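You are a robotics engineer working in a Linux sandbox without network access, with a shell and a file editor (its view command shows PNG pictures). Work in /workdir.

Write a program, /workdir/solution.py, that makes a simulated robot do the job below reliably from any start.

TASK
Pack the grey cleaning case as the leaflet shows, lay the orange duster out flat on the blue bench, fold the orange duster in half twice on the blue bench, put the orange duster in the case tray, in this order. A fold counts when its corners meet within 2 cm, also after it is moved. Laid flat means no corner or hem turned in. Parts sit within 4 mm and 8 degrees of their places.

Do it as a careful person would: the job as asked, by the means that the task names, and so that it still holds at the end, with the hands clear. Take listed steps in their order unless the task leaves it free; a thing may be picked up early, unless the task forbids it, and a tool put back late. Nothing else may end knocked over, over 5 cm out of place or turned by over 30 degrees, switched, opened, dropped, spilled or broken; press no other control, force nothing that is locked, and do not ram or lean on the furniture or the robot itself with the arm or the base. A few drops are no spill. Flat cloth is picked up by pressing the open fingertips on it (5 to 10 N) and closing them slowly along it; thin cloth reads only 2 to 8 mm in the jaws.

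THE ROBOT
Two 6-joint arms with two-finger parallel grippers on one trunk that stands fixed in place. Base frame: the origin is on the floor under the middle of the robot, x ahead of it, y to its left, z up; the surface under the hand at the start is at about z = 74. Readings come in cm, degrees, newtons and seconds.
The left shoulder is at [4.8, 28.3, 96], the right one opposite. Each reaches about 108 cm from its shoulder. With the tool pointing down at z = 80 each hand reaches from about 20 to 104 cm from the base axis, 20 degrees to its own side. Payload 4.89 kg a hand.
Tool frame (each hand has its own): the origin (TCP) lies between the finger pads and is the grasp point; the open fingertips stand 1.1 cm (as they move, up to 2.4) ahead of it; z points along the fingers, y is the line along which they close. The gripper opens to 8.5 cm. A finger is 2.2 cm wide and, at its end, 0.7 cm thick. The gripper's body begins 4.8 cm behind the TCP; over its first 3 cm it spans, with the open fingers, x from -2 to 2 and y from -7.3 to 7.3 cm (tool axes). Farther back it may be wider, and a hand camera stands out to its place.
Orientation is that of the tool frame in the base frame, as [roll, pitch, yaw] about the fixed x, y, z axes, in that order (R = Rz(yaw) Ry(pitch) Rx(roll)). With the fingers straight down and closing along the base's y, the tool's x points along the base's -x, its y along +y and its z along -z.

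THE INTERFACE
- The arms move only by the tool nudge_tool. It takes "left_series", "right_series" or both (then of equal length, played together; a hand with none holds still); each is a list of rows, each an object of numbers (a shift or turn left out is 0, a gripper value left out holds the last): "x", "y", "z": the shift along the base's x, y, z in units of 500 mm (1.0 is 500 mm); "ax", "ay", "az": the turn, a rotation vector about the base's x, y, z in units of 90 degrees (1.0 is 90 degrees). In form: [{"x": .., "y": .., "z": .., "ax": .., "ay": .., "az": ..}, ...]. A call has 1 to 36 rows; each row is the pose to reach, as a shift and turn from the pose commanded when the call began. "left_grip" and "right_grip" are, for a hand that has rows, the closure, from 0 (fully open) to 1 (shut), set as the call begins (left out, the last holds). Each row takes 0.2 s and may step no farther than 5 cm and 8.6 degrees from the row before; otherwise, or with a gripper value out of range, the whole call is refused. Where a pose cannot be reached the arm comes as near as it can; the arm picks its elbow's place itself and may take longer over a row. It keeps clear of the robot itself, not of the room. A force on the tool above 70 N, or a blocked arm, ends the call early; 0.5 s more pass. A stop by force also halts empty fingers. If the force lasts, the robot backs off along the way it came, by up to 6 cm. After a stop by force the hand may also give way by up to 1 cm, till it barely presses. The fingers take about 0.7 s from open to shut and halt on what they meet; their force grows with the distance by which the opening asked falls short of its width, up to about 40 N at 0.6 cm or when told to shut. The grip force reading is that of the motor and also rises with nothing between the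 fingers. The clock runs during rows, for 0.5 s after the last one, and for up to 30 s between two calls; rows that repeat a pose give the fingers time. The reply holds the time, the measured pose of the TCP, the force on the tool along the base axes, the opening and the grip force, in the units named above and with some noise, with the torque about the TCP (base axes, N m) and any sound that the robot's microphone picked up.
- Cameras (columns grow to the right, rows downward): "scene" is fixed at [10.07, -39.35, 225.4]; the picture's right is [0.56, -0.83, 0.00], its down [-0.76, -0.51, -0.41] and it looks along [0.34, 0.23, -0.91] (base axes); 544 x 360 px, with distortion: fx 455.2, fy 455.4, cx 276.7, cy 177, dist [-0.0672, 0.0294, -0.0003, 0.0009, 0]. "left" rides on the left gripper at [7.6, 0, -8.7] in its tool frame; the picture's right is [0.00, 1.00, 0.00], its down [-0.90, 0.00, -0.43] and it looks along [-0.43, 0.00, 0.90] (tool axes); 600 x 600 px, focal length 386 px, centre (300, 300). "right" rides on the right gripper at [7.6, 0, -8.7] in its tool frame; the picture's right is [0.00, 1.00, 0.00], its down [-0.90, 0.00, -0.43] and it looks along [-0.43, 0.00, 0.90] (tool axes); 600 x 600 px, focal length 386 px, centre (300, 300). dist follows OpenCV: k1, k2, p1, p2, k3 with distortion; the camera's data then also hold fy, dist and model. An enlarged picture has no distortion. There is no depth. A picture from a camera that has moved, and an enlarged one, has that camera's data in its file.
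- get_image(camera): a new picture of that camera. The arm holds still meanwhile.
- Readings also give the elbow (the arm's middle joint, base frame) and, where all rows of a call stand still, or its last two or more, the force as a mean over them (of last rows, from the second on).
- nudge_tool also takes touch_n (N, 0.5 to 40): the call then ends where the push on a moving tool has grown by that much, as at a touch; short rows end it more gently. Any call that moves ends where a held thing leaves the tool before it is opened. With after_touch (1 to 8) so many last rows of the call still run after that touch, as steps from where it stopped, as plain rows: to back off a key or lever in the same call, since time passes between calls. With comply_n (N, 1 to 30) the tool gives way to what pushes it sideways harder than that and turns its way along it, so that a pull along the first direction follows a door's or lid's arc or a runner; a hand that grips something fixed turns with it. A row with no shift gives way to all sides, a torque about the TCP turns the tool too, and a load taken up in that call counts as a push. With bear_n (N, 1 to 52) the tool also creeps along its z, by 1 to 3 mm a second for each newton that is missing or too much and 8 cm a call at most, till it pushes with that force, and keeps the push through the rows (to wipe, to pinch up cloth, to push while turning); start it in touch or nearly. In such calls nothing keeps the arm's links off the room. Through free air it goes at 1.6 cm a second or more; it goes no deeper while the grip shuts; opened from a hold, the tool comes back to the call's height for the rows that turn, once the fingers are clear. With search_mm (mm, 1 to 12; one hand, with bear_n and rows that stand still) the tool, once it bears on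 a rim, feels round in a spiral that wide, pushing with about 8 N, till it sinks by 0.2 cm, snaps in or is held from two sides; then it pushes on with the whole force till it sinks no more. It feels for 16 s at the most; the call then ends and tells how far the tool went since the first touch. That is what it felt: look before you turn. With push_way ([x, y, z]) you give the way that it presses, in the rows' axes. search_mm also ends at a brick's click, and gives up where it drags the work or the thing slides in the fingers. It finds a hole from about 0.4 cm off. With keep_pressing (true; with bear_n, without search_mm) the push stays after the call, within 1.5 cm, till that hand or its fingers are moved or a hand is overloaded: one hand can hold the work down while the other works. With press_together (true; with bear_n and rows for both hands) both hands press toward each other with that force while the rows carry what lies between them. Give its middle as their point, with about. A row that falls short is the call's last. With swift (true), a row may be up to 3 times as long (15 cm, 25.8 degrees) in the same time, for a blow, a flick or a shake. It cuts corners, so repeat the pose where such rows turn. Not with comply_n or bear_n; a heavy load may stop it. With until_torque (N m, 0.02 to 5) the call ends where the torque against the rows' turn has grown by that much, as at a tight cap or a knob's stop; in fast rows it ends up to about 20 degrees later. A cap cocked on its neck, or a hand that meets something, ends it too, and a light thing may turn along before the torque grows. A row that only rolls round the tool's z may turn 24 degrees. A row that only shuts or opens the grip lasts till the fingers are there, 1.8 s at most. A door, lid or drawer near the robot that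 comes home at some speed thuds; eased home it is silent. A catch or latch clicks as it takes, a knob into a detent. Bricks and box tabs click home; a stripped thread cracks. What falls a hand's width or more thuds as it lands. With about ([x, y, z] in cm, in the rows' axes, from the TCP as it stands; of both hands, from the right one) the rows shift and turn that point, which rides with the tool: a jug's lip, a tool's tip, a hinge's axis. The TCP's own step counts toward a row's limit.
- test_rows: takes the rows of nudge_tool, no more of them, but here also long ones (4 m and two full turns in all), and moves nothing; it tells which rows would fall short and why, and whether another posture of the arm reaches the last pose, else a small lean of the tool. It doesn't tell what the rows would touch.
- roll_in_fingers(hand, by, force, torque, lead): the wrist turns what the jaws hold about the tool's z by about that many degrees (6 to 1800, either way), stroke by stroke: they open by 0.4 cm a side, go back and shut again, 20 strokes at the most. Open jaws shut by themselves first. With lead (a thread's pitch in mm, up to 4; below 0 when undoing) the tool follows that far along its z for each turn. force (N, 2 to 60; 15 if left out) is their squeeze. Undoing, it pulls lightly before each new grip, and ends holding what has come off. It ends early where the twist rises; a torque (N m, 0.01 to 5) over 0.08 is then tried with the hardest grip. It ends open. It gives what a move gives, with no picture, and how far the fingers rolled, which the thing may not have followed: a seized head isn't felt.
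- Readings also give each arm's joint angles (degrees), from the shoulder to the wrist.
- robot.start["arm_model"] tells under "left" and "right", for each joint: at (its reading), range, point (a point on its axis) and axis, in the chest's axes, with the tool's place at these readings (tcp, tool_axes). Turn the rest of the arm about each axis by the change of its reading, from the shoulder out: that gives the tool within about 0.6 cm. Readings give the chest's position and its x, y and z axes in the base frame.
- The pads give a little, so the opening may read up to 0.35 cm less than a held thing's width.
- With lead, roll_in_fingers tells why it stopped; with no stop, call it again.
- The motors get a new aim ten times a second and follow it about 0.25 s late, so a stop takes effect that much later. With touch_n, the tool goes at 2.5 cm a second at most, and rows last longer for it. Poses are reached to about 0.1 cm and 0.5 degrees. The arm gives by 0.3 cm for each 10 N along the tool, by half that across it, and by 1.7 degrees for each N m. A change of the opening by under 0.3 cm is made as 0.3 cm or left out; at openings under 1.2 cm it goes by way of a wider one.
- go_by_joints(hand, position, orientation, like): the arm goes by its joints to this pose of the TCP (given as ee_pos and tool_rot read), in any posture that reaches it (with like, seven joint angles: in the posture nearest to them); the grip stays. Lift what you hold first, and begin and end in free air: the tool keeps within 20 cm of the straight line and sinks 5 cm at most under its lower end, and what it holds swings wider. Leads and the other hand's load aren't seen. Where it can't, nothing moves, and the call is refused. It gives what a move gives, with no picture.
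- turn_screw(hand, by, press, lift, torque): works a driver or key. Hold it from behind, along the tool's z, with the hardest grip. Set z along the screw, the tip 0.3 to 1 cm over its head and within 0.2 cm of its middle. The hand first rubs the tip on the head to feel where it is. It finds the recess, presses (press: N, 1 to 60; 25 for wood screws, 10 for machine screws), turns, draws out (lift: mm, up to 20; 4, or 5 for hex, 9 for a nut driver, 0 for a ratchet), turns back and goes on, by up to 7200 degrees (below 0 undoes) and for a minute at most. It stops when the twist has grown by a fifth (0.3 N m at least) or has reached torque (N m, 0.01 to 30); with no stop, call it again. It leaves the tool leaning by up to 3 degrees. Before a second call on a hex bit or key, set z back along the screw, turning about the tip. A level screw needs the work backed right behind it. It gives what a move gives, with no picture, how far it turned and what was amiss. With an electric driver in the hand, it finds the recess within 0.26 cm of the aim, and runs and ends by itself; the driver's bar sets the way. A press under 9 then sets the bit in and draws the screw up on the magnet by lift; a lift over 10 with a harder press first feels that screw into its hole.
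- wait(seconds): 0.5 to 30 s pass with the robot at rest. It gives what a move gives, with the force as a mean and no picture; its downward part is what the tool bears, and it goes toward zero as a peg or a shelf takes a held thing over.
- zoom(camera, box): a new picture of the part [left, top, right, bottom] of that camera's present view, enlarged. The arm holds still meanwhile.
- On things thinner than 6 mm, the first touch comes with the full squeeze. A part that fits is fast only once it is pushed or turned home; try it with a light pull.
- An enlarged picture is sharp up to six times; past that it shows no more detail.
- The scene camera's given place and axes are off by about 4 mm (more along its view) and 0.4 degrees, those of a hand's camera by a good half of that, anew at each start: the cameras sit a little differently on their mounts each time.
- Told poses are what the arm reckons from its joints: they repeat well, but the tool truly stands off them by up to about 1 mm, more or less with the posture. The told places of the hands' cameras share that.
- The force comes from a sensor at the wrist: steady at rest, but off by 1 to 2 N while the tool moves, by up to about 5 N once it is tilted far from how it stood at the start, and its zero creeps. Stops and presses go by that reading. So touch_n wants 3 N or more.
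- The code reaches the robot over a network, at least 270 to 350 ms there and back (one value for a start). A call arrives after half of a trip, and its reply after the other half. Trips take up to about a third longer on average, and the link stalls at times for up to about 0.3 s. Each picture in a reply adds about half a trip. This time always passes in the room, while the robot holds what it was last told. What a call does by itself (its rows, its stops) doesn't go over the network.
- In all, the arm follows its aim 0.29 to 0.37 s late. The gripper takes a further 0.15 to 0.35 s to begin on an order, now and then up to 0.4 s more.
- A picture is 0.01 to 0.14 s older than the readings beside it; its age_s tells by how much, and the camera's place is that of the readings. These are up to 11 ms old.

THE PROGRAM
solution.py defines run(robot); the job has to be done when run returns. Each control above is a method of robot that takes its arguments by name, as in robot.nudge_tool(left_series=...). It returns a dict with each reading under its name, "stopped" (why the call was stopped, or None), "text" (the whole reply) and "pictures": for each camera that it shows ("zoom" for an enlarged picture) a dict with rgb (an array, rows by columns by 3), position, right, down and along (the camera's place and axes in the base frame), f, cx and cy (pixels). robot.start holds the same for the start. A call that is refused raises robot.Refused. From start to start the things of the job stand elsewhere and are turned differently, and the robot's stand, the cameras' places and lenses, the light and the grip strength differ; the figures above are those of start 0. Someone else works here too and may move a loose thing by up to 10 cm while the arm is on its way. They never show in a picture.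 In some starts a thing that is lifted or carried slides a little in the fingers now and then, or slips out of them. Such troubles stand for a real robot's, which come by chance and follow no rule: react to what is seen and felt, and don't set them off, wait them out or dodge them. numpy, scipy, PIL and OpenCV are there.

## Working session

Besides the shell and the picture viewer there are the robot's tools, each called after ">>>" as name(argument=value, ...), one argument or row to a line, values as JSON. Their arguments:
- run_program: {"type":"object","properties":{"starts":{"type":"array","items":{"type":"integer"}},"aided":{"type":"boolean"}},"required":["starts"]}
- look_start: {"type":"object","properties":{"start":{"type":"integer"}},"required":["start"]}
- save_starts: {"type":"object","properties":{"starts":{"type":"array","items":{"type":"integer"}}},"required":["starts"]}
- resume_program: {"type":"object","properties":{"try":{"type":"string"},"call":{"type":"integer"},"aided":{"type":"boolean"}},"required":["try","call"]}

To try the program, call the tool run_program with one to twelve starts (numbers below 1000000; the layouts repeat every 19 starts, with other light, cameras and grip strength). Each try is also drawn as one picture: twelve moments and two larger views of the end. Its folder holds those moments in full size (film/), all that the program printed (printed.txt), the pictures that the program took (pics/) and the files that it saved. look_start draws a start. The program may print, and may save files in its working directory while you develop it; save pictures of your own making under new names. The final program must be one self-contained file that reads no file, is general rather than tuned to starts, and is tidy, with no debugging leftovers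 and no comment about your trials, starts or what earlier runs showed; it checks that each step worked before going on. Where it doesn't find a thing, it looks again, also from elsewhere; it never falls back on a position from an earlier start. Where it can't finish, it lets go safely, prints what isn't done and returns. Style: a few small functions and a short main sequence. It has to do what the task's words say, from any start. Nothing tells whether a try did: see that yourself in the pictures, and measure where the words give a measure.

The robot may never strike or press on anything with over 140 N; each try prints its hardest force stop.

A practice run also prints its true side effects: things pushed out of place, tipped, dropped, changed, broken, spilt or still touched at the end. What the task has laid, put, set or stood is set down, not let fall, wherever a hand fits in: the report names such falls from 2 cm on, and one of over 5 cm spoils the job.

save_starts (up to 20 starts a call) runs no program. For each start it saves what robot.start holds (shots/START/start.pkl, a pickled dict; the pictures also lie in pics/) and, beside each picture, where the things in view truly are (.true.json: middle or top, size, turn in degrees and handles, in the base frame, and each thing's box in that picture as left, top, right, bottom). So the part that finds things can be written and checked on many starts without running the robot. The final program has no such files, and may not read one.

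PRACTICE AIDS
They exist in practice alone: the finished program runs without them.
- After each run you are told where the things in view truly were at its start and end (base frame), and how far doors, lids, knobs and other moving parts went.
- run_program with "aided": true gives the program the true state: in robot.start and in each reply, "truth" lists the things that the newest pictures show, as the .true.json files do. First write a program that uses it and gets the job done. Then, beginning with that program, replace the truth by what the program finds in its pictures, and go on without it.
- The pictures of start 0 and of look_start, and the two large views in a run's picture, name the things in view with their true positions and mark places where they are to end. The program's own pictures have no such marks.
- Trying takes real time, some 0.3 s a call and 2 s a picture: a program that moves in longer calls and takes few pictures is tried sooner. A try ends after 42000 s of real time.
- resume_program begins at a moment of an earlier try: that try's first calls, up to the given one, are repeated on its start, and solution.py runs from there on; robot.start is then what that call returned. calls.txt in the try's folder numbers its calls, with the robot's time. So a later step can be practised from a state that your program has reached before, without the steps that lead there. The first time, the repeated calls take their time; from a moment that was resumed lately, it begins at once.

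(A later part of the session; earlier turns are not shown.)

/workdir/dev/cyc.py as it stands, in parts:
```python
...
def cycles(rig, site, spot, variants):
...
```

View /workdir/view/a.png

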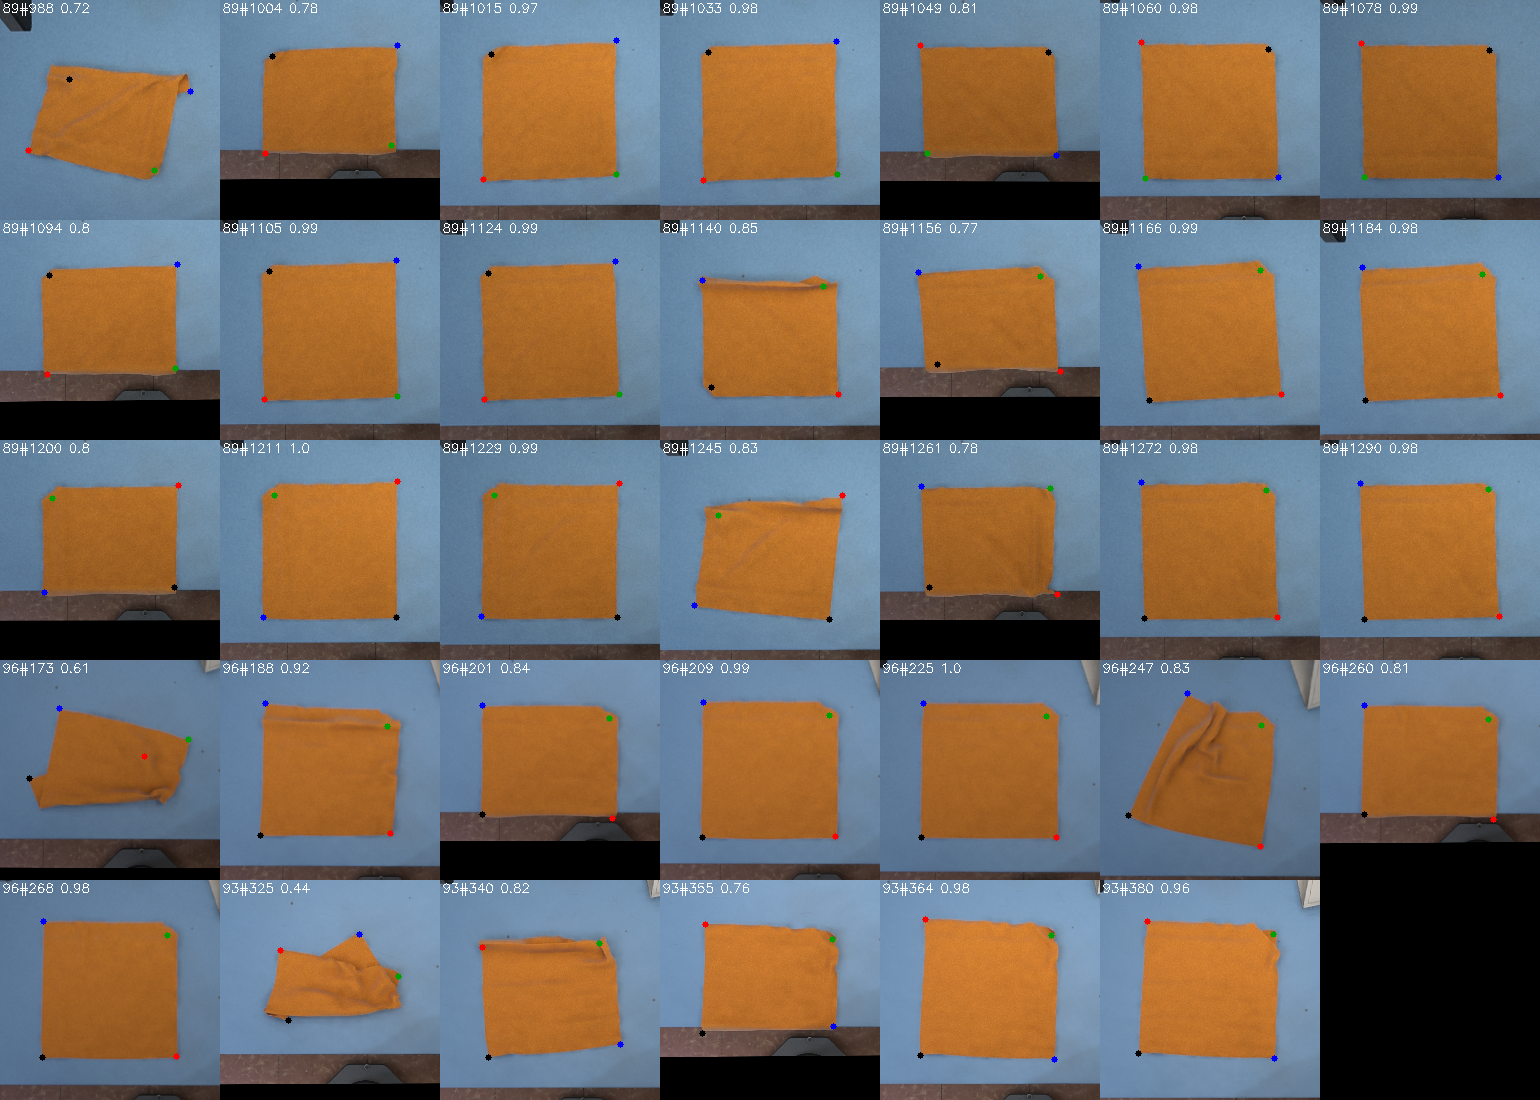

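```bash
cd /workdir; cat > /tmp/ov.py <<'E'
import sys,json,glob,re,numpy as np
np.set_printoptions(suppress=True,linewidth=220,precision=1,floatmode='fixed')
out=[]
for tag in sys.argv[1:]:
  for run in sorted(glob.glob(f'/workdir/runs/{tag}_*')):
    try: rows=[json.loads(l) for l in open(run+'/cycles.jsonl')]
    except FileNotFoundError: continue
    log=open(run+'/log.txt').read()
    m=re.search(r'edge \[ ?([\d.]+)',log)
    if not m: continue
    edge=float(m[1])
    for cyc in sorted({r['cycle'] for r in rows}):
        R={r['stage']:r for r in rows if r['cycle']==cyc}
        if 'two' not in R or 'turned' not in R: continue
        t,w=np.array(R['turned']['corners']),np.array(R['two']['corners'])
        o=np.argsort(-t[:,0]); far=o[:2][np.argsort(t[o[:2],2])]; near=o[2:][np.argsort(-t[o[2:],2])]
        seg=[l for l in log.split('\n') if (k:=re.search(r'#(\d+)',l)) and R['turned']['call']<=int(k[1])<=R['two']['call']]
        back=[re.search(r'back (\d+)',l)[1] for l in seg if '] back' in l]
        bey=[l.split('beyond')[1] for l in seg if 'beyond' in l] or [l.split('beyond')[1] for l in log.split('\n') if 'beyond [' in l and int(re.search(r'#(\d+)',l)[1])==R['turned']['call']-1]
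        oo=np.r_[far,near]
        out.append((edge,f"{run.split('/')[-1]}.{cyc} edge {edge:.0f} tilt {back} miss {R['two']['miss']} fin {R.get('tray',{}).get('miss')} moved {np.mean(w[far,0]-t[far,0]):.1f} over {np.mean(w[near,0])-np.mean(w[far,0]):.1f} side {np.mean(w[near,1])-np.mean(w[far,1]):.1f} dx {w[oo,0]-w[far[0],0]} z {w[oo,2]-74} beyond {bey}"))
for l in sorted(out): print(l[1])
E
python3 /tmp/ov.py 073 077 078; grep -n "turned\|clamped\|back\|above\|down\|two" runs/078_start91/log.txt | tail -8 | cut -c1-220;  grep -n "turned\|clamped\|back\|above\|down\|two" runs/078_start88/log.txt | tail -8 | cut -c1-220
```

```text
073_start66.0 edge 30 tilt ['71'] miss 1.8 fin 1.6 moved 0.5 over 0.7 side -0.2 dx [ 0.0 -0.3  1.1  0.0] z [0.1 0.4 0.6 1.9] beyond [' [2.3 2.2]']
073_start66.1 edge 30 tilt ['71'] miss 0.7 fin 2.7 moved 1.4 over -0.2 side 0.1 dx [ 0.0  0.2  0.0 -0.2] z [0.1 0.2 0.2 0.8] beyond [' [2.3 2.2]']
077_start85.1 edge 30 tilt ['71'] miss 0.9 fin 1.2 moved 1.2 over 0.4 side 0.3 dx [0.0 0.3 0.7 0.4] z [0.1 0.2 0.7 0.8] beyond [' [2.4 2.3]']
073_start58.0 edge 35 tilt ['74'] miss 1.3 fin 1.0 moved 0.3 over 0.7 side 0.2 dx [ 0.0 -0.5  0.8  0.1] z [0.3 0.4 0.4 0.8] beyond [' [2.5 2.4]']
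077_start77.1 edge 35 tilt ['74'] miss 2.0 fin 2.2 moved 1.4 over -0.8 side 0.4 dx [ 0.0 -0.4 -0.7 -1.3] z [0.1 1.3 1.4 1.6] beyond [' [2.7 2.4]']
078_start97.3 edge 35 tilt ['74'] miss 0.9 fin 0.6 moved 1.6 over -0.2 side 0.2 dx [ 0.0  0.1  0.0 -0.3] z [0.1 0.7 0.7 0.9] beyond [' [2.4 2. ]']
073_start57.0 edge 35 tilt ['74'] miss 1.1 fin 1.1 moved 0.3 over 0.5 side -0.1 dx [ 0.0 -0.2  0.8  0.0] z [0.1 0.2 0.4 1.2] beyond [' [2.3 2.2]']
073_start75.0 edge 35 tilt ['74'] miss 0.8 fin 0.9 moved 0.8 over 0.2 side -0.5 dx [0.0 0.2 0.5 0.2] z [0.1 0.4 0.4 0.6] beyond [' [2.2 2.3]']
077_start76.1 edge 35 tilt ['74'] miss 0.7 fin 0.7 moved 0.9 over 0.0 side 0.1 dx [ 0.0 -0.3  0.1 -0.3] z [0.1 0.3 0.4 0.7] beyond [' [2.3 2.2]']
077_start78.1 edge 35 tilt ['74'] miss 0.8 fin 1.0 moved 1.1 over -0.3 side 0.3 dx [ 0.0  0.1 -0.2 -0.4] z [0.1 0.2 0.4 0.4] beyond [' [2.2 2.1]']
077_start80.1 edge 35 tilt ['74'] miss 1.1 fin 0.8 moved 0.8 over 0.1 side 0.2 dx [0.0 0.2 0.4 0.0] z [0.1 0.3 0.4 1.2] beyond [' [2.4 2.3]']
078_start94.1 edge 35 tilt ['74'] miss 3.0 fin None moved 1.0 over 0.9 side -1.1 dx [0.0 0.4 1.9 0.2] z [0.2 0.2 0.1 2.5] beyond [' [2.2 2.2]']
078_start94.2 edge 35 tilt ['74'] miss 2.7 fin None moved 0.2 over 1.9 side -1.6 dx [0.0 0.5 2.2 2.0] z [0.4 0.5 0.1 1.4] beyond [' [2.2 2.1]']
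078_start94.3 edge 35 tilt ['74'] miss 0.9 fin 1.2 moved 1.1 over 0.0 side 0.0 dx [ 0.0 -0.3  0.1 -0.4] z [0.1 0.5 0.7 0.9] beyond [' [2.4 2.4]']
078_start95.1 edge 35 tilt ['74'] miss 0.7 fin 0.8 moved 0.9 over -0.1 side 0.2 dx [0.0 0.4 0.1 0.1] z [0.1 0.6 0.7 0.8] beyond [' [2.2 2.1]']
078_start96.1 edge 35 tilt ['74'] miss 0.9 fin 0.7 moved 0.7 over 0.5 side -0.1 dx [0.0 0.0 0.5 0.4] z [0.6 0.8 1.3 1.3] beyond [' [2.4 2.2]']
078_start99.1 edge 35 tilt ['74'] miss 1.0 fin 1.3 moved 1.4 over 0.1 side -0.2 dx [0.0 0.2 0.4 0.1] z [0.1 0.2 0.7 1.1] beyond [' [2.1 2.2]']
073_start59.0 edge 35 tilt ['74'] miss 1.8 fin 1.5 moved -0.2 over 1.6 side -0.1 dx [0.0 0.0 1.8 1.4] z [0.1 0.2 0.1 0.4] beyond [' [2.1 2. ]']
073_start59.1 edge 35 tilt ['74'] miss 1.3 fin 1.5 moved 0.7 over 0.8 side -0.4 dx [0.0 0.0 0.9 0.6] z [0.1 0.3 0.6 1.1] beyond [' [2.1 1.9]']
073_start61.0 edge 35 tilt ['74'] miss 0.7 fin 0.7 moved 1.2 over 0.2 side -0.1 dx [ 0.0 -0.2  0.4 -0.1] z [0.1 0.2 0.4 0.8] beyond [' [2.3 2.1]']
078_start93.1 edge 35 tilt ['74'] miss 0.6 fin 0.7 moved 0.9 over -0.1 side 0.0 dx [ 0.0  0.2  0.1 -0.2] z [0.1 0.2 0.4 0.6] beyond [' [2.2 2.2]']
078_start89.1 edge 40 tilt ['77'] miss 1.3 fin None moved 1.0 over 0.1 side -0.0 dx [0.0 0.3 0.3 0.1] z [0.1 0.5 0.7 1.4] beyond [' [2.3 2.3]']
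078_start89.2 edge 40 tilt ['77'] miss 1.8 fin None moved 1.2 over -0.4 side -0.4 dx [ 0.0  0.1 -0.2 -0.5] z [0.3 0.6 1.8 2.0] beyond [' [2.5 2.4]']
078_start89.3 edge 40 tilt ['77'] miss 1.4 fin 1.6 moved 1.3 over -0.5 side 0.0 dx [ 0.0 -0.3 -0.3 -1.1] z [0.1 0.8 1.0 1.0] beyond [' [2.5 2.4]']
077_start79.1 edge 40 tilt ['77'] miss 0.5 fin 0.6 moved 1.0 over -0.0 side -0.2 dx [ 0.0 -0.1  0.0 -0.2] z [0.1 0.3 0.4 0.5] beyond [' [2.3 2.2]']
077_start83.1 edge 40 tilt ['77'] miss 0.9 fin 1.2 moved 1.6 over -0.1 side 0.2 dx [ 0.0 -0.3  0.1 -0.5] z [0.2 0.4 0.6 0.9] beyond [' [2.3 2.1]']
078_start88.1 edge 40 tilt ['77'] miss 1.2 fin 1.1 moved 1.7 over -0.4 side -0.0 dx [ 0.0 -0.3 -0.3 -0.9] z [0.1 0.4 0.6 0.9] beyond [' [2.5 2.3]']
073_start60.0 edge 40 tilt ['77'] miss 2.0 fin 1.8 moved 1.7 over -0.4 side 0.4 dx [ 0.0 -0.1  0.0 -0.9] z [0.3 0.5 0.6 2.1] beyond [' [2.3 2.1]']
073_start60.1 edge 40 tilt ['77'] miss 1.8 fin 2.3 moved 0.2 over 1.2 side -0.2 dx [ 0.0 -0.6  0.9  1.0] z [0.1 0.1 0.1 0.9] beyond [' [2.1 2.1]']
073_start69.0 edge 40 tilt ['77'] miss 1.4 fin 1.3 moved 0.5 over 1.3 side 0.0 dx [0.0 0.1 1.4 1.3] z [0.5 0.6 0.6 1.1] beyond [' [2.5 2.3]']
078_start98.1 edge 40 tilt ['77'] miss 1.3 fin 1.2 moved 1.3 over 0.8 side -0.4 dx [0.0 0.3 1.2 0.8] z [0.1 0.3 0.3 1.0] beyond [' [2.1 2.1]']
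077_start81.1 edge 45 tilt ['80'] miss 1.3 fin 1.7 moved 1.2 over -0.5 side 0.2 dx [ 0.0  0.0 -0.3 -0.6] z [0.3 0.4 0.6 1.4] beyond [' [2.4 2.3]']
073_start62.0 edge 45 tilt ['75'] miss 1.9 fin 2.0 moved 0.3 over 1.0 side 0.3 dx [ 0.0 -0.4  1.3  0.4] z [0.1 0.3 0.1 1.8] beyond [' [2.4 2.2]']
077_start87.1 edge 45 tilt ['80'] miss 1.3 fin 2.1 moved 1.3 over -0.2 side 0.1 dx [ 0.0  0.2 -0.2 -0.1] z [0.1 0.3 0.4 1.4] beyond [' [2.5 2.4]']
078_start90.1 edge 45 tilt ['75'] miss 1.2 fin 1.3 moved 1.5 over -0.3 side -0.1 dx [ 0.0 -0.5 -0.1 -1.0] z [0.1 0.5 0.8 0.8] beyond [' [2.4 2.3]']
073_start68.0 edge 45 tilt ['80'] miss 1.3 fin 1.7 moved 0.8 over 0.4 side 0.1 dx [ 0.0 -0.4  0.7 -0.3] z [0.1 0.2 0.9 1.3] beyond [' [2.1 1.9]']
073_start68.1 edge 45 tilt ['80'] miss 1.6 fin 1.3 moved 0.4 over 1.1 side -0.2 dx [0.0 0.5 1.4 1.3] z [0.1 0.2 0.8 1.0] beyond [' [1.9 1.8]']
077_start86.1 edge 45 tilt ['75'] miss 0.9 fin 1.0 moved 1.3 over 0.0 side -0.1 dx [ 0.0 -0.4  0.1 -0.4] z [0.1 0.3 0.4 0.8] beyond [' [2.3 2.1]']
077_start84.1 edge 50 tilt ['72'] miss 0.7 fin 0.7 moved 1.4 over 0.1 side 0.2 dx [ 0.0 -0.4  0.0 -0.2] z [0.1 0.3 0.4 0.8] beyond [' [2.3 2.3]']
073_start63.0 edge 50 tilt ['72'] miss 1.2 fin 1.1 moved 1.1 over -0.2 side 0.6 dx [ 0.0 -0.4  0.0 -0.7] z [0.1 0.3 0.4 1.0] beyond [' [2.3 2. ]']
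077_start82.1 edge 50 tilt ['72'] miss 2.0 fin 2.0 moved 0.6 over 1.1 side -0.4 dx [0.0 0.2 1.0 1.3] z [0.1 0.6 1.3 1.5] beyond [' [2.2 2.2]']
078_start91.1 edge 50 tilt ['72'] miss 2.1 fin 2.1 moved 0.5 over 1.3 side -0.4 dx [0.0 0.5 1.5 1.7] z [0.1 0.6 0.9 1.2] beyond [' [2.3 2.2]']
128:[644s #264 r1305] REC 1 turned 1.0 2 [[77.4, 7.5, 1.0], [47.9, 7.4, 0.0], [47.5, 7.3, -0.5], [76.9, 7.5, 0.1]] [14.9 30.1] [0.2 0.3 0.5 0.7]
129:[667s #273 r1383] clamped [(0.24, 34.8), (0.24, 34.3)] [[76.9, 7.6, 1.0], [48.2, 7.4, 2.1], [48.1, 7.2, 2.1], [76.4, 7.6, 0.1]]
130:[667s #273 r1383] back 72 [[76.9, 7.6, 1.0], [48.2, 7.4, 2.1], [48.1, 7.2, 2.1], [76.4, 7.6, 0.1]]
131:[672s #274 r1422] above [[76.9, 7.6, 1.0], [74.3, 7.5, 5.4], [74.4, 7.3, 5.8], [76.5, 7.6, 0.1]]
132:[674s #275 r1443] down [76.  -0.6 74. ] [[77.8, 7.7, 74.2], [77.9, -7.2, 74.2]]
134:[684s #281 r1477] REC 1 two 2.1 6 [[77.9, 7.6, 0.6], [78.9, 7.3, 0.9], [79.1, 7.2, 1.2], [77.4, 7.7, 0.1]] [15.2 15.2] [0.3 0.5 0.5 0.3]
141:[741s #304 r1618] clamped [(0.4, 34.9)] [[49.2, -0.2, 2.5], [48.8, 0.7, 3.1], [48.8, 0.8, 3.3], [49.9, -0.8, 1.8]]
106:[590s #228 r1278] REC 1 turned 1.1 2 [[37.5, 7.3, 0.0], [38.2, 7.5, -0.8], [67.7, 7.5, 0.1], [66.6, 7.3, 0.3]] [14.9 30. ] [0.7 0.3 0.4 0.1]
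107:[614s #237 r1356] clamped [(0.28, 35.5), (0.28, 35.9)] [[38.4, 7.2, 2.5], [38.6, 7.3, 2.1], [67.3, 7.6, 0.1], [66.3, 7.5, 0.3]]
108:[614s #237 r1356] back 77 [[38.4, 7.2, 2.5], [38.6, 7.3, 2.1], [67.3, 7.6, 0.1], [66.3, 7.5, 0.3]]
109:[618s #238 r1393] above [[64.3, 7.3, 5.1], [64.1, 7.5, 5.1], [67.3, 7.6, 0.1], [66.3, 7.5, 0.3]]
110:[621s #239 r1414] down [65.5 -0.4 74. ] [[67.5, 7.9, 74.2], [67.6, -7.0, 74.2]]
112:[632s #245 r1456] REC 1 two 1.2 6 [[68.7, 7.3, 0.6], [68.1, 7.5, 0.9], [69.0, 7.5, 0.1], [68.7, 7.4, 0.4]] [14.8 15.2] [0.4 0.3 0.1 0.7]
119:[692s #269 r1623] clamped [(0.43, 35.7)] [[38.9, 1.0, 3.4], [39.0, 0.6, 3.4], [39.2, 1.0, 2.7], [39.0, 0.8, 3.1]]
```

```bash
cd /workdir; ls; ls dev; wc -l dev/p*.py; cat dev/mk.sh; nproc
```

```text
__pycache__
dev
pics
runs
shots
solution.py
start0
view
base.py
cm.py
cyc.py
data.py
devlog.py
exp1.py
exp2.py
geo.py
helpers
main_pack.py
mk.sh
mont.py
offline.py
old_along.txt
old_along2.txt
old_clamp.txt
old_crease.txt
old_edge1.txt
old_edge2.txt
old_laying.txt
old_laying2.txt
old_laying3.txt
old_p3.txt
old_p3_c10.txt
old_p3_c11.txt
old_p3_c12.txt
old_p3_c13.txt
old_p3_c8.txt
old_p4.txt
old_p4_c10a.txt
old_p4_c10b.txt
old_p4_c11.txt
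old_p4_c12.txt
old_p4_c13.txt
old_p4_c8.txt
old_p4_c9a.txt
old_p4b.txt
old_scoop.txt
old_sweep.txt
old_sweep2.txt
p0_core.py
p1_see.py
p2_pack.py
p3_cloth.py
p4_fold.py
p5_main.py
table.py
v.py
wrap.py
x1.py
x10.py
x11.py
x12.py
x13.py
x2.py
x3.py
x4.py
x5.py
x6.py
x7.py
x8.py
x9.py
  298 dev/p0_core.py
  364 dev/p1_see.py
  372 dev/p2_pack.py
  392 dev/p3_cloth.py
  166 dev/p4_fold.py
   35 dev/p5_main.py
 1627 total
#!/bin/bash
cd /workdir/dev; cat p0_core.py p1_see.py p2_pack.py p3_cloth.py p4_fold.py p5_main.py devlog.py "$@" > ../solution.py; python3 -m py_compile ../solution.py && wc -l ../solution.py
2
```

```bash
cd /workdir/dev; cat p0_core.py
```

```text
"""Pack the cleaning case, lay the duster flat, fold it twice and put it in the case's tray.

Lengths are in cm and angles in degrees, in the robot's base frame. A tool pose is a pair
(position, Rotation).
"""
from collections import namedtuple
from copy import deepcopy
from itertools import permutations, product

import cv2
import numpy as np
from scipy.ndimage import distance_transform_edt, gaussian_filter1d, map_coordinates, maximum_filter
from scipy.optimize import least_squares
from scipy.spatial.transform import Rotation

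BENCH_Z = 74.0
UP = np.array([0.0, 0.0, 1.0])
HANDS = ("left", "right")
SIDE = {"left": 1, "right": -1}
OTHER = {"left": "right", "right": "left"}
OPEN = 8.5
ROW_TIME = 0.2


class Failed(Exception):
    """A step did not work and cannot be put right."""


# ---------------------------------------------------------------- geometry

def turn(axis, degrees):
    return Rotation.from_euler(axis, degrees, degrees=True)


DOWN = turn("y", 180)


def tool(yaw=0.0, tilt=0.0, roll=0.0):
    """Fingers down, closing across `yaw`; `tilt` points them along yaw, `roll` to its left."""
    return turn("z", yaw) * turn("y", -tilt) * turn("x", roll) * DOWN


def tool_angles(hand, rotation):
    """The yaw, tilt and roll of a tool rotation, the yaw within the range of this hand's wrist."""
    yaw, pitch, roll = (rotation * DOWN.inv()).as_euler("ZYX", degrees=True)
    return np.array([wrap(yaw + 25 * SIDE[hand]) - 25 * SIDE[hand], -pitch, roll])


def at(point, z):
    return np.array([point[0], point[1], z], float)


def heading(degrees):
    return np.array([np.cos(np.radians(degrees)), np.sin(np.radians(degrees)), 0.0])


def bearing(vector):
    return float(np.degrees(np.arctan2(vector[1], vector[0])))


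def wrap(degrees, period=360):
    return (degrees + period / 2) % period - period / 2


def norm(vectors):
    return np.linalg.norm(vectors, axis=-1)


def unit(vector):
    return vector / max(norm(vector), 1e-9)


def swing(start, end):
    """The shortest rotation that takes one direction to another."""
    return Rotation.align_vectors([end], [start])[0]


def ring(count):
    angles = np.arange(count) * 2 * np.pi / count
    return np.stack([np.cos(angles), np.sin(angles), 0 * angles], axis=1)


def tip_length(gap):
    """How far the fingertips stand ahead of the TCP at this opening."""
    return float(np.interp(gap, [0, 2, 4, 6, OPEN], [2.4, 2.4, 2.25, 1.9, 1.1]))


def climb(score, start, steps, halvings):
    """Pattern search for the maximum of `score`; returns the value and the place."""
    place, steps = np.array(start, float), np.array(steps, float)
    best = score(place)
    for _ in range(halvings):
        for _ in range(12):
            trials = [place + sign * move for move in np.diag(steps) if move.any() for sign in (1, -1)]
            values = [score(trial) for trial in trials]
            if max(values) <= best:
                break
            best, place = max(values), trials[int(np.argmax(values))]
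        steps /= 2
    return best, place


def reaches(hand, position, rotation):
    """Whether the pose lies well inside the arm's reach and its wrist's range."""
    finger, side = rotation.apply(UP), SIDE[hand]
    wrist = position - 24.2 * finger - [6.0, 42.0 * side, 96.0]
    distance = norm(wrist[:2])
    if distance < 24:
        return False
    shoulder = bearing(wrist) + side * np.degrees(np.arcsin(12.7 / distance))
    across = heading(shoulder + 90)
    forearm_end = wrist - 10 * unit(np.cross(finger, across))
    stretch = np.hypot(forearm_end @ heading(shoulder), forearm_end[2])
    twist = tool_angles(hand, rotation)[0] - shoulder
    return 16 < stretch < 79.5 and abs(twist) < 168 and abs(finger @ across) < 0.94


# ---------------------------------------------------------------- pictures

UNSEEN, BENCH, RED, GREEN, YELLOW, WHITE, BLUE, DARK, BROWN, ORANGE, GREY = range(11)


def log_colours(rgb):
    """Warmth (red over blue), greenness and lightness of each pixel, as logarithms."""
    red, green, blue = np.log(cv2.GaussianBlur(rgb.astype(np.float32), (0, 0), 0.9) + 4).transpose(2, 0, 1)
    return red - blue, green - (red + blue) / 2, (red + green + blue) / 3


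def bench_tint(rgb):
    """Warmth and greenness of the blue bench as this camera shows it."""
    warm, green, light = log_colours(rgb)
    blue = (warm < -0.15) & (abs(green) < 0.1) & (light > np.median(light))
    return np.median(warm[blue]), np.median(green[blue])


class View:
    """A hand camera's picture, placed in the base frame and sorted into colours."""

    def __init__(self, picture, tint, mount, hand_hulls):
        self.picture = picture
        self.focal, self.centre = picture["f"], np.array([picture["cx"], picture["cy"]]) - 0.5
        self.grey = cv2.GaussianBlur(picture["rgb"].astype(np.float32).mean(axis=2), (0, 0), 0.8)
        self.remount(mount)
        warm, green, light = log_colours(picture["rgb"])
        self.warm, self.green = warm - tint[0], green - tint[1]
        self.colours = self.sort_colours(light)
        for hull in hand_hulls:
            self.fill(self.colours, hull, UNSEEN)

    def remount(self, mount):
        """Correct the told camera by a shift and a turn in its own axes."""
        told = np.array([self.picture[name] for name in ("right", "down", "along")])
        self.position = self.picture["position"] + mount[:3] @ told
        self.axes = Rotation.from_rotvec(mount[3:], degrees=True).as_matrix() @ told

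    def sort_colours(self, light):
        warm, green = self.warm, self.green
        like_bench = (abs(warm) < 0.16) & (abs(green) < 0.06)
        lit = like_bench & (light > 4.2)
        light -= np.median(light[lit]) if lit.mean() > 0.02 else 5.0
        rules = [
            (like_bench & (light > -0.85), BENCH),
            ((green > 0.09) & (warm < 0.35), GREEN),
            ((green < -0.09) & (warm < 0.05) & (light > -1.2), BLUE),
            ((green < -0.22) & (warm > 0.25), RED),
            ((warm > 0.85) & (green > -0.11) & (warm / 2 - green > 0.48), ORANGE),
            ((warm > 0.55) & (green > 0.0), YELLOW),
            ((warm > 0.5) & (green < -0.07) & (light < -0.3), BROWN),
            (light > -0.25, WHITE),
        ]
        return np.select(*zip(*rules), DARK).astype(np.uint8)

    def pixels(self, points):
        local = (np.asarray(points, float) - self.position) @ self.axes.T
        return self.centre + self.focal * local[..., :2] / np.maximum(local[..., 2:], 0.5)

    def rays(self, pixels):
        flat = (np.asarray(pixels, float) - self.centre) / self.focal
        return np.concatenate([flat, np.ones_like(flat[..., :1])], axis=-1) @ self.axes

    def on_level(self, pixels, z):
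        """Where the pixels' rays meet the level plane at height z."""
        rays = self.rays(pixels)
        return self.position + rays * (z - self.position[2]) / np.minimum(rays[..., 2:], -1e-3)

    def ground(self, z):
        """Where each pixel's ray meets the level plane at height z."""
        return self.on_level(np.moveaxis(np.indices(self.colours.shape)[::-1], 0, -1), z)

    def sample(self, image, points, order=0):
        """The image's values at these points of the room; 0 outside the picture."""
        pixels = self.pixels(points)
        return map_coordinates(image, [pixels[..., 1], pixels[..., 0]], order=order)

    def fill(self, image, points, value, origin=(0, 0)):
        """Paint the outline of a convex body into an image."""
        corners = np.clip((self.pixels(points) - origin) * 16, -1e5, 1e5)
        cv2.fillConvexPoly(image, cv2.convexHull(np.round(corners).astype(np.int32)), int(value), shift=4)


# ---------------------------------------------------------------- arms

class Rig:
    """Both arms and their cameras."""

    def __init__(self, robot):
        self.robot, self.state = robot, robot.start
        self.tint = {hand: bench_tint(robot.start["pictures"][hand]["rgb"]) for hand in HANDS}
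        self.mount = {hand: np.zeros(6) for hand in HANDS}
        self.held = {}

    def position(self, hand):
        return np.array(self.state[f"{hand}_ee_pos"])

    def rotation(self, hand):
        return Rotation.from_euler("xyz", self.state[f"{hand}_tool_rot"], degrees=True)

    def pose(self, hand):
        return self.position(hand), self.rotation(hand)

    def gap(self, hand):
        return self.state[f"{hand}_finger_gap"]

    def play(self, paths, gaps=None, **options):
        """Run through one pose a row for each hand; returns why it was stopped, if it was."""
        options.update({f"{hand}_grip": float(np.clip(1 - gap / OPEN, 0, 1)) for hand, gap in (gaps or {}).items()})
        for first in range(0, max(map(len, paths.values())), 36):
            for hand, path in paths.items():
                position, rotation = self.pose(hand)
                rows = [[*(p - position) / 50, *(r * rotation.inv()).as_rotvec(degrees=True) / 90]
                        for p, r in path[first:first + 36]]
                options[f"{hand}_series"] = [dict(zip(("x", "y", "z", "ax", "ay", "az"), map(float, row)))
                                             for row in rows]
            try:
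                self.state = self.robot.nudge_tool(**options)
            except self.robot.Refused as refusal:
                return str(refusal)
            if self.state["stopped"]:
                return self.state["stopped"]
        missed = max(norm(self.position(hand) - path[-1][0]) for hand, path in paths.items())
        return "out of reach" if missed > 2 and "out of reach" in self.state["text"] else None

    def move(self, routes, speed=22.0, settle=0, **options):
        """Take each hand through its list of poses, in step, starting and ending gently."""
        keys = {hand: np.array([[*p, *tool_angles(hand, r)] for p, r in [self.pose(hand), *route]])
                for hand, route in routes.items()}
        legs = np.diff(list(keys.values()), axis=1)
        rows = np.maximum(norm(legs[..., :3]) / speed, norm(legs[..., 3:]) / 36).max(axis=0) / ROW_TIME
        times = []
        for leg, count in enumerate(rows):
            ease_in = [0.4] if leg == 0 and count > 1 else []
            ease_out = [0.6, 0.25] if leg == len(rows) - 1 and count > 1 else []
            steps = np.array(ease_in + [1.0] * max(int(np.ceil(count - sum(ease_in + ease_out))), 1) + ease_out)
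            times += list(leg + np.cumsum(steps) / steps.sum())
        times += [len(rows)] * settle
        paths = {}
        for hand, key in keys.items():
            values = np.stack([np.interp(times, range(len(key)), column) for column in key.T], axis=1)
            paths[hand] = [(value[:3], tool(*value[3:])) for value in values]
        return self.play(paths, **options)

    def go(self, hand, *poses, gap=None, **options):
        return self.move({hand: poses}, gaps=None if gap is None else {hand: gap}, **options)

    def shift(self, hand, offset, **options):
        return self.go(hand, (self.position(hand) + offset, self.rotation(hand)), **options)

    def grip(self, gaps, rows=1, **options):
        return self.play({hand: [self.pose(hand)] * rows for hand in gaps}, gaps, **options)

    def hulls(self, hand):
        """Convex bodies that cover the gripper, to mask it in pictures."""
        position, rotation = self.pose(hand)
        half, tip = self.gap(hand) / 2, tip_length(self.gap(hand))
        bodies = [product((-2.5, 2.5), (-4.2, 4.2), (-7.8, -4.6))]
        for side in (1, -1):
            bodies.append(product((-1.3, 1.3), (side * (half - 0.2), side * (half + 1.1)), (tip + 0.2, tip - 4)))
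            bodies.append([*product((-2.1, 2.1), (side * (half - 0.2), side * (half + 3.2)), (tip - 3.7,)),
                           *product((-2.1, 2.1), (side * 0.5, side * 7.5), (-6.5,))])
        return [position + rotation.apply(list(body)) for body in bodies]

    def look(self, hand, box=None):
        if box is None:
            picture = self.robot.get_image(camera=hand)["pictures"][hand]
        else:
            picture = self.robot.zoom(camera=hand, box=box)["pictures"]["zoom"]
        return View(picture, self.tint[hand], self.mount[hand], self.hulls(hand))

    def look_at(self, hand, points, margin=25):
        """An enlarged picture that holds these points."""
        position, rotation = self.pose(hand)
        local = rotation.inv().apply(np.reshape(points, (-1, 3)) - position) - [7.6, 0, -8.7]
        local = local @ np.array([[0, 1, 0], [-0.902, 0, -0.431], [-0.431, 0, 0.902]]).T
        pixels = 300 + self.robot.start["pictures"][hand]["f"] * local[:, :2] / local[:, 2:]
        half = float(np.clip(np.ptp(pixels, axis=0).max() / 2 + margin, 60, 300))
        middle = np.clip((pixels.min(axis=0) + pixels.max(axis=0)) / 2, half, 600 - half)
        return self.look(hand, [int(value) for value in (*(middle - half), *(middle + half))])
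```

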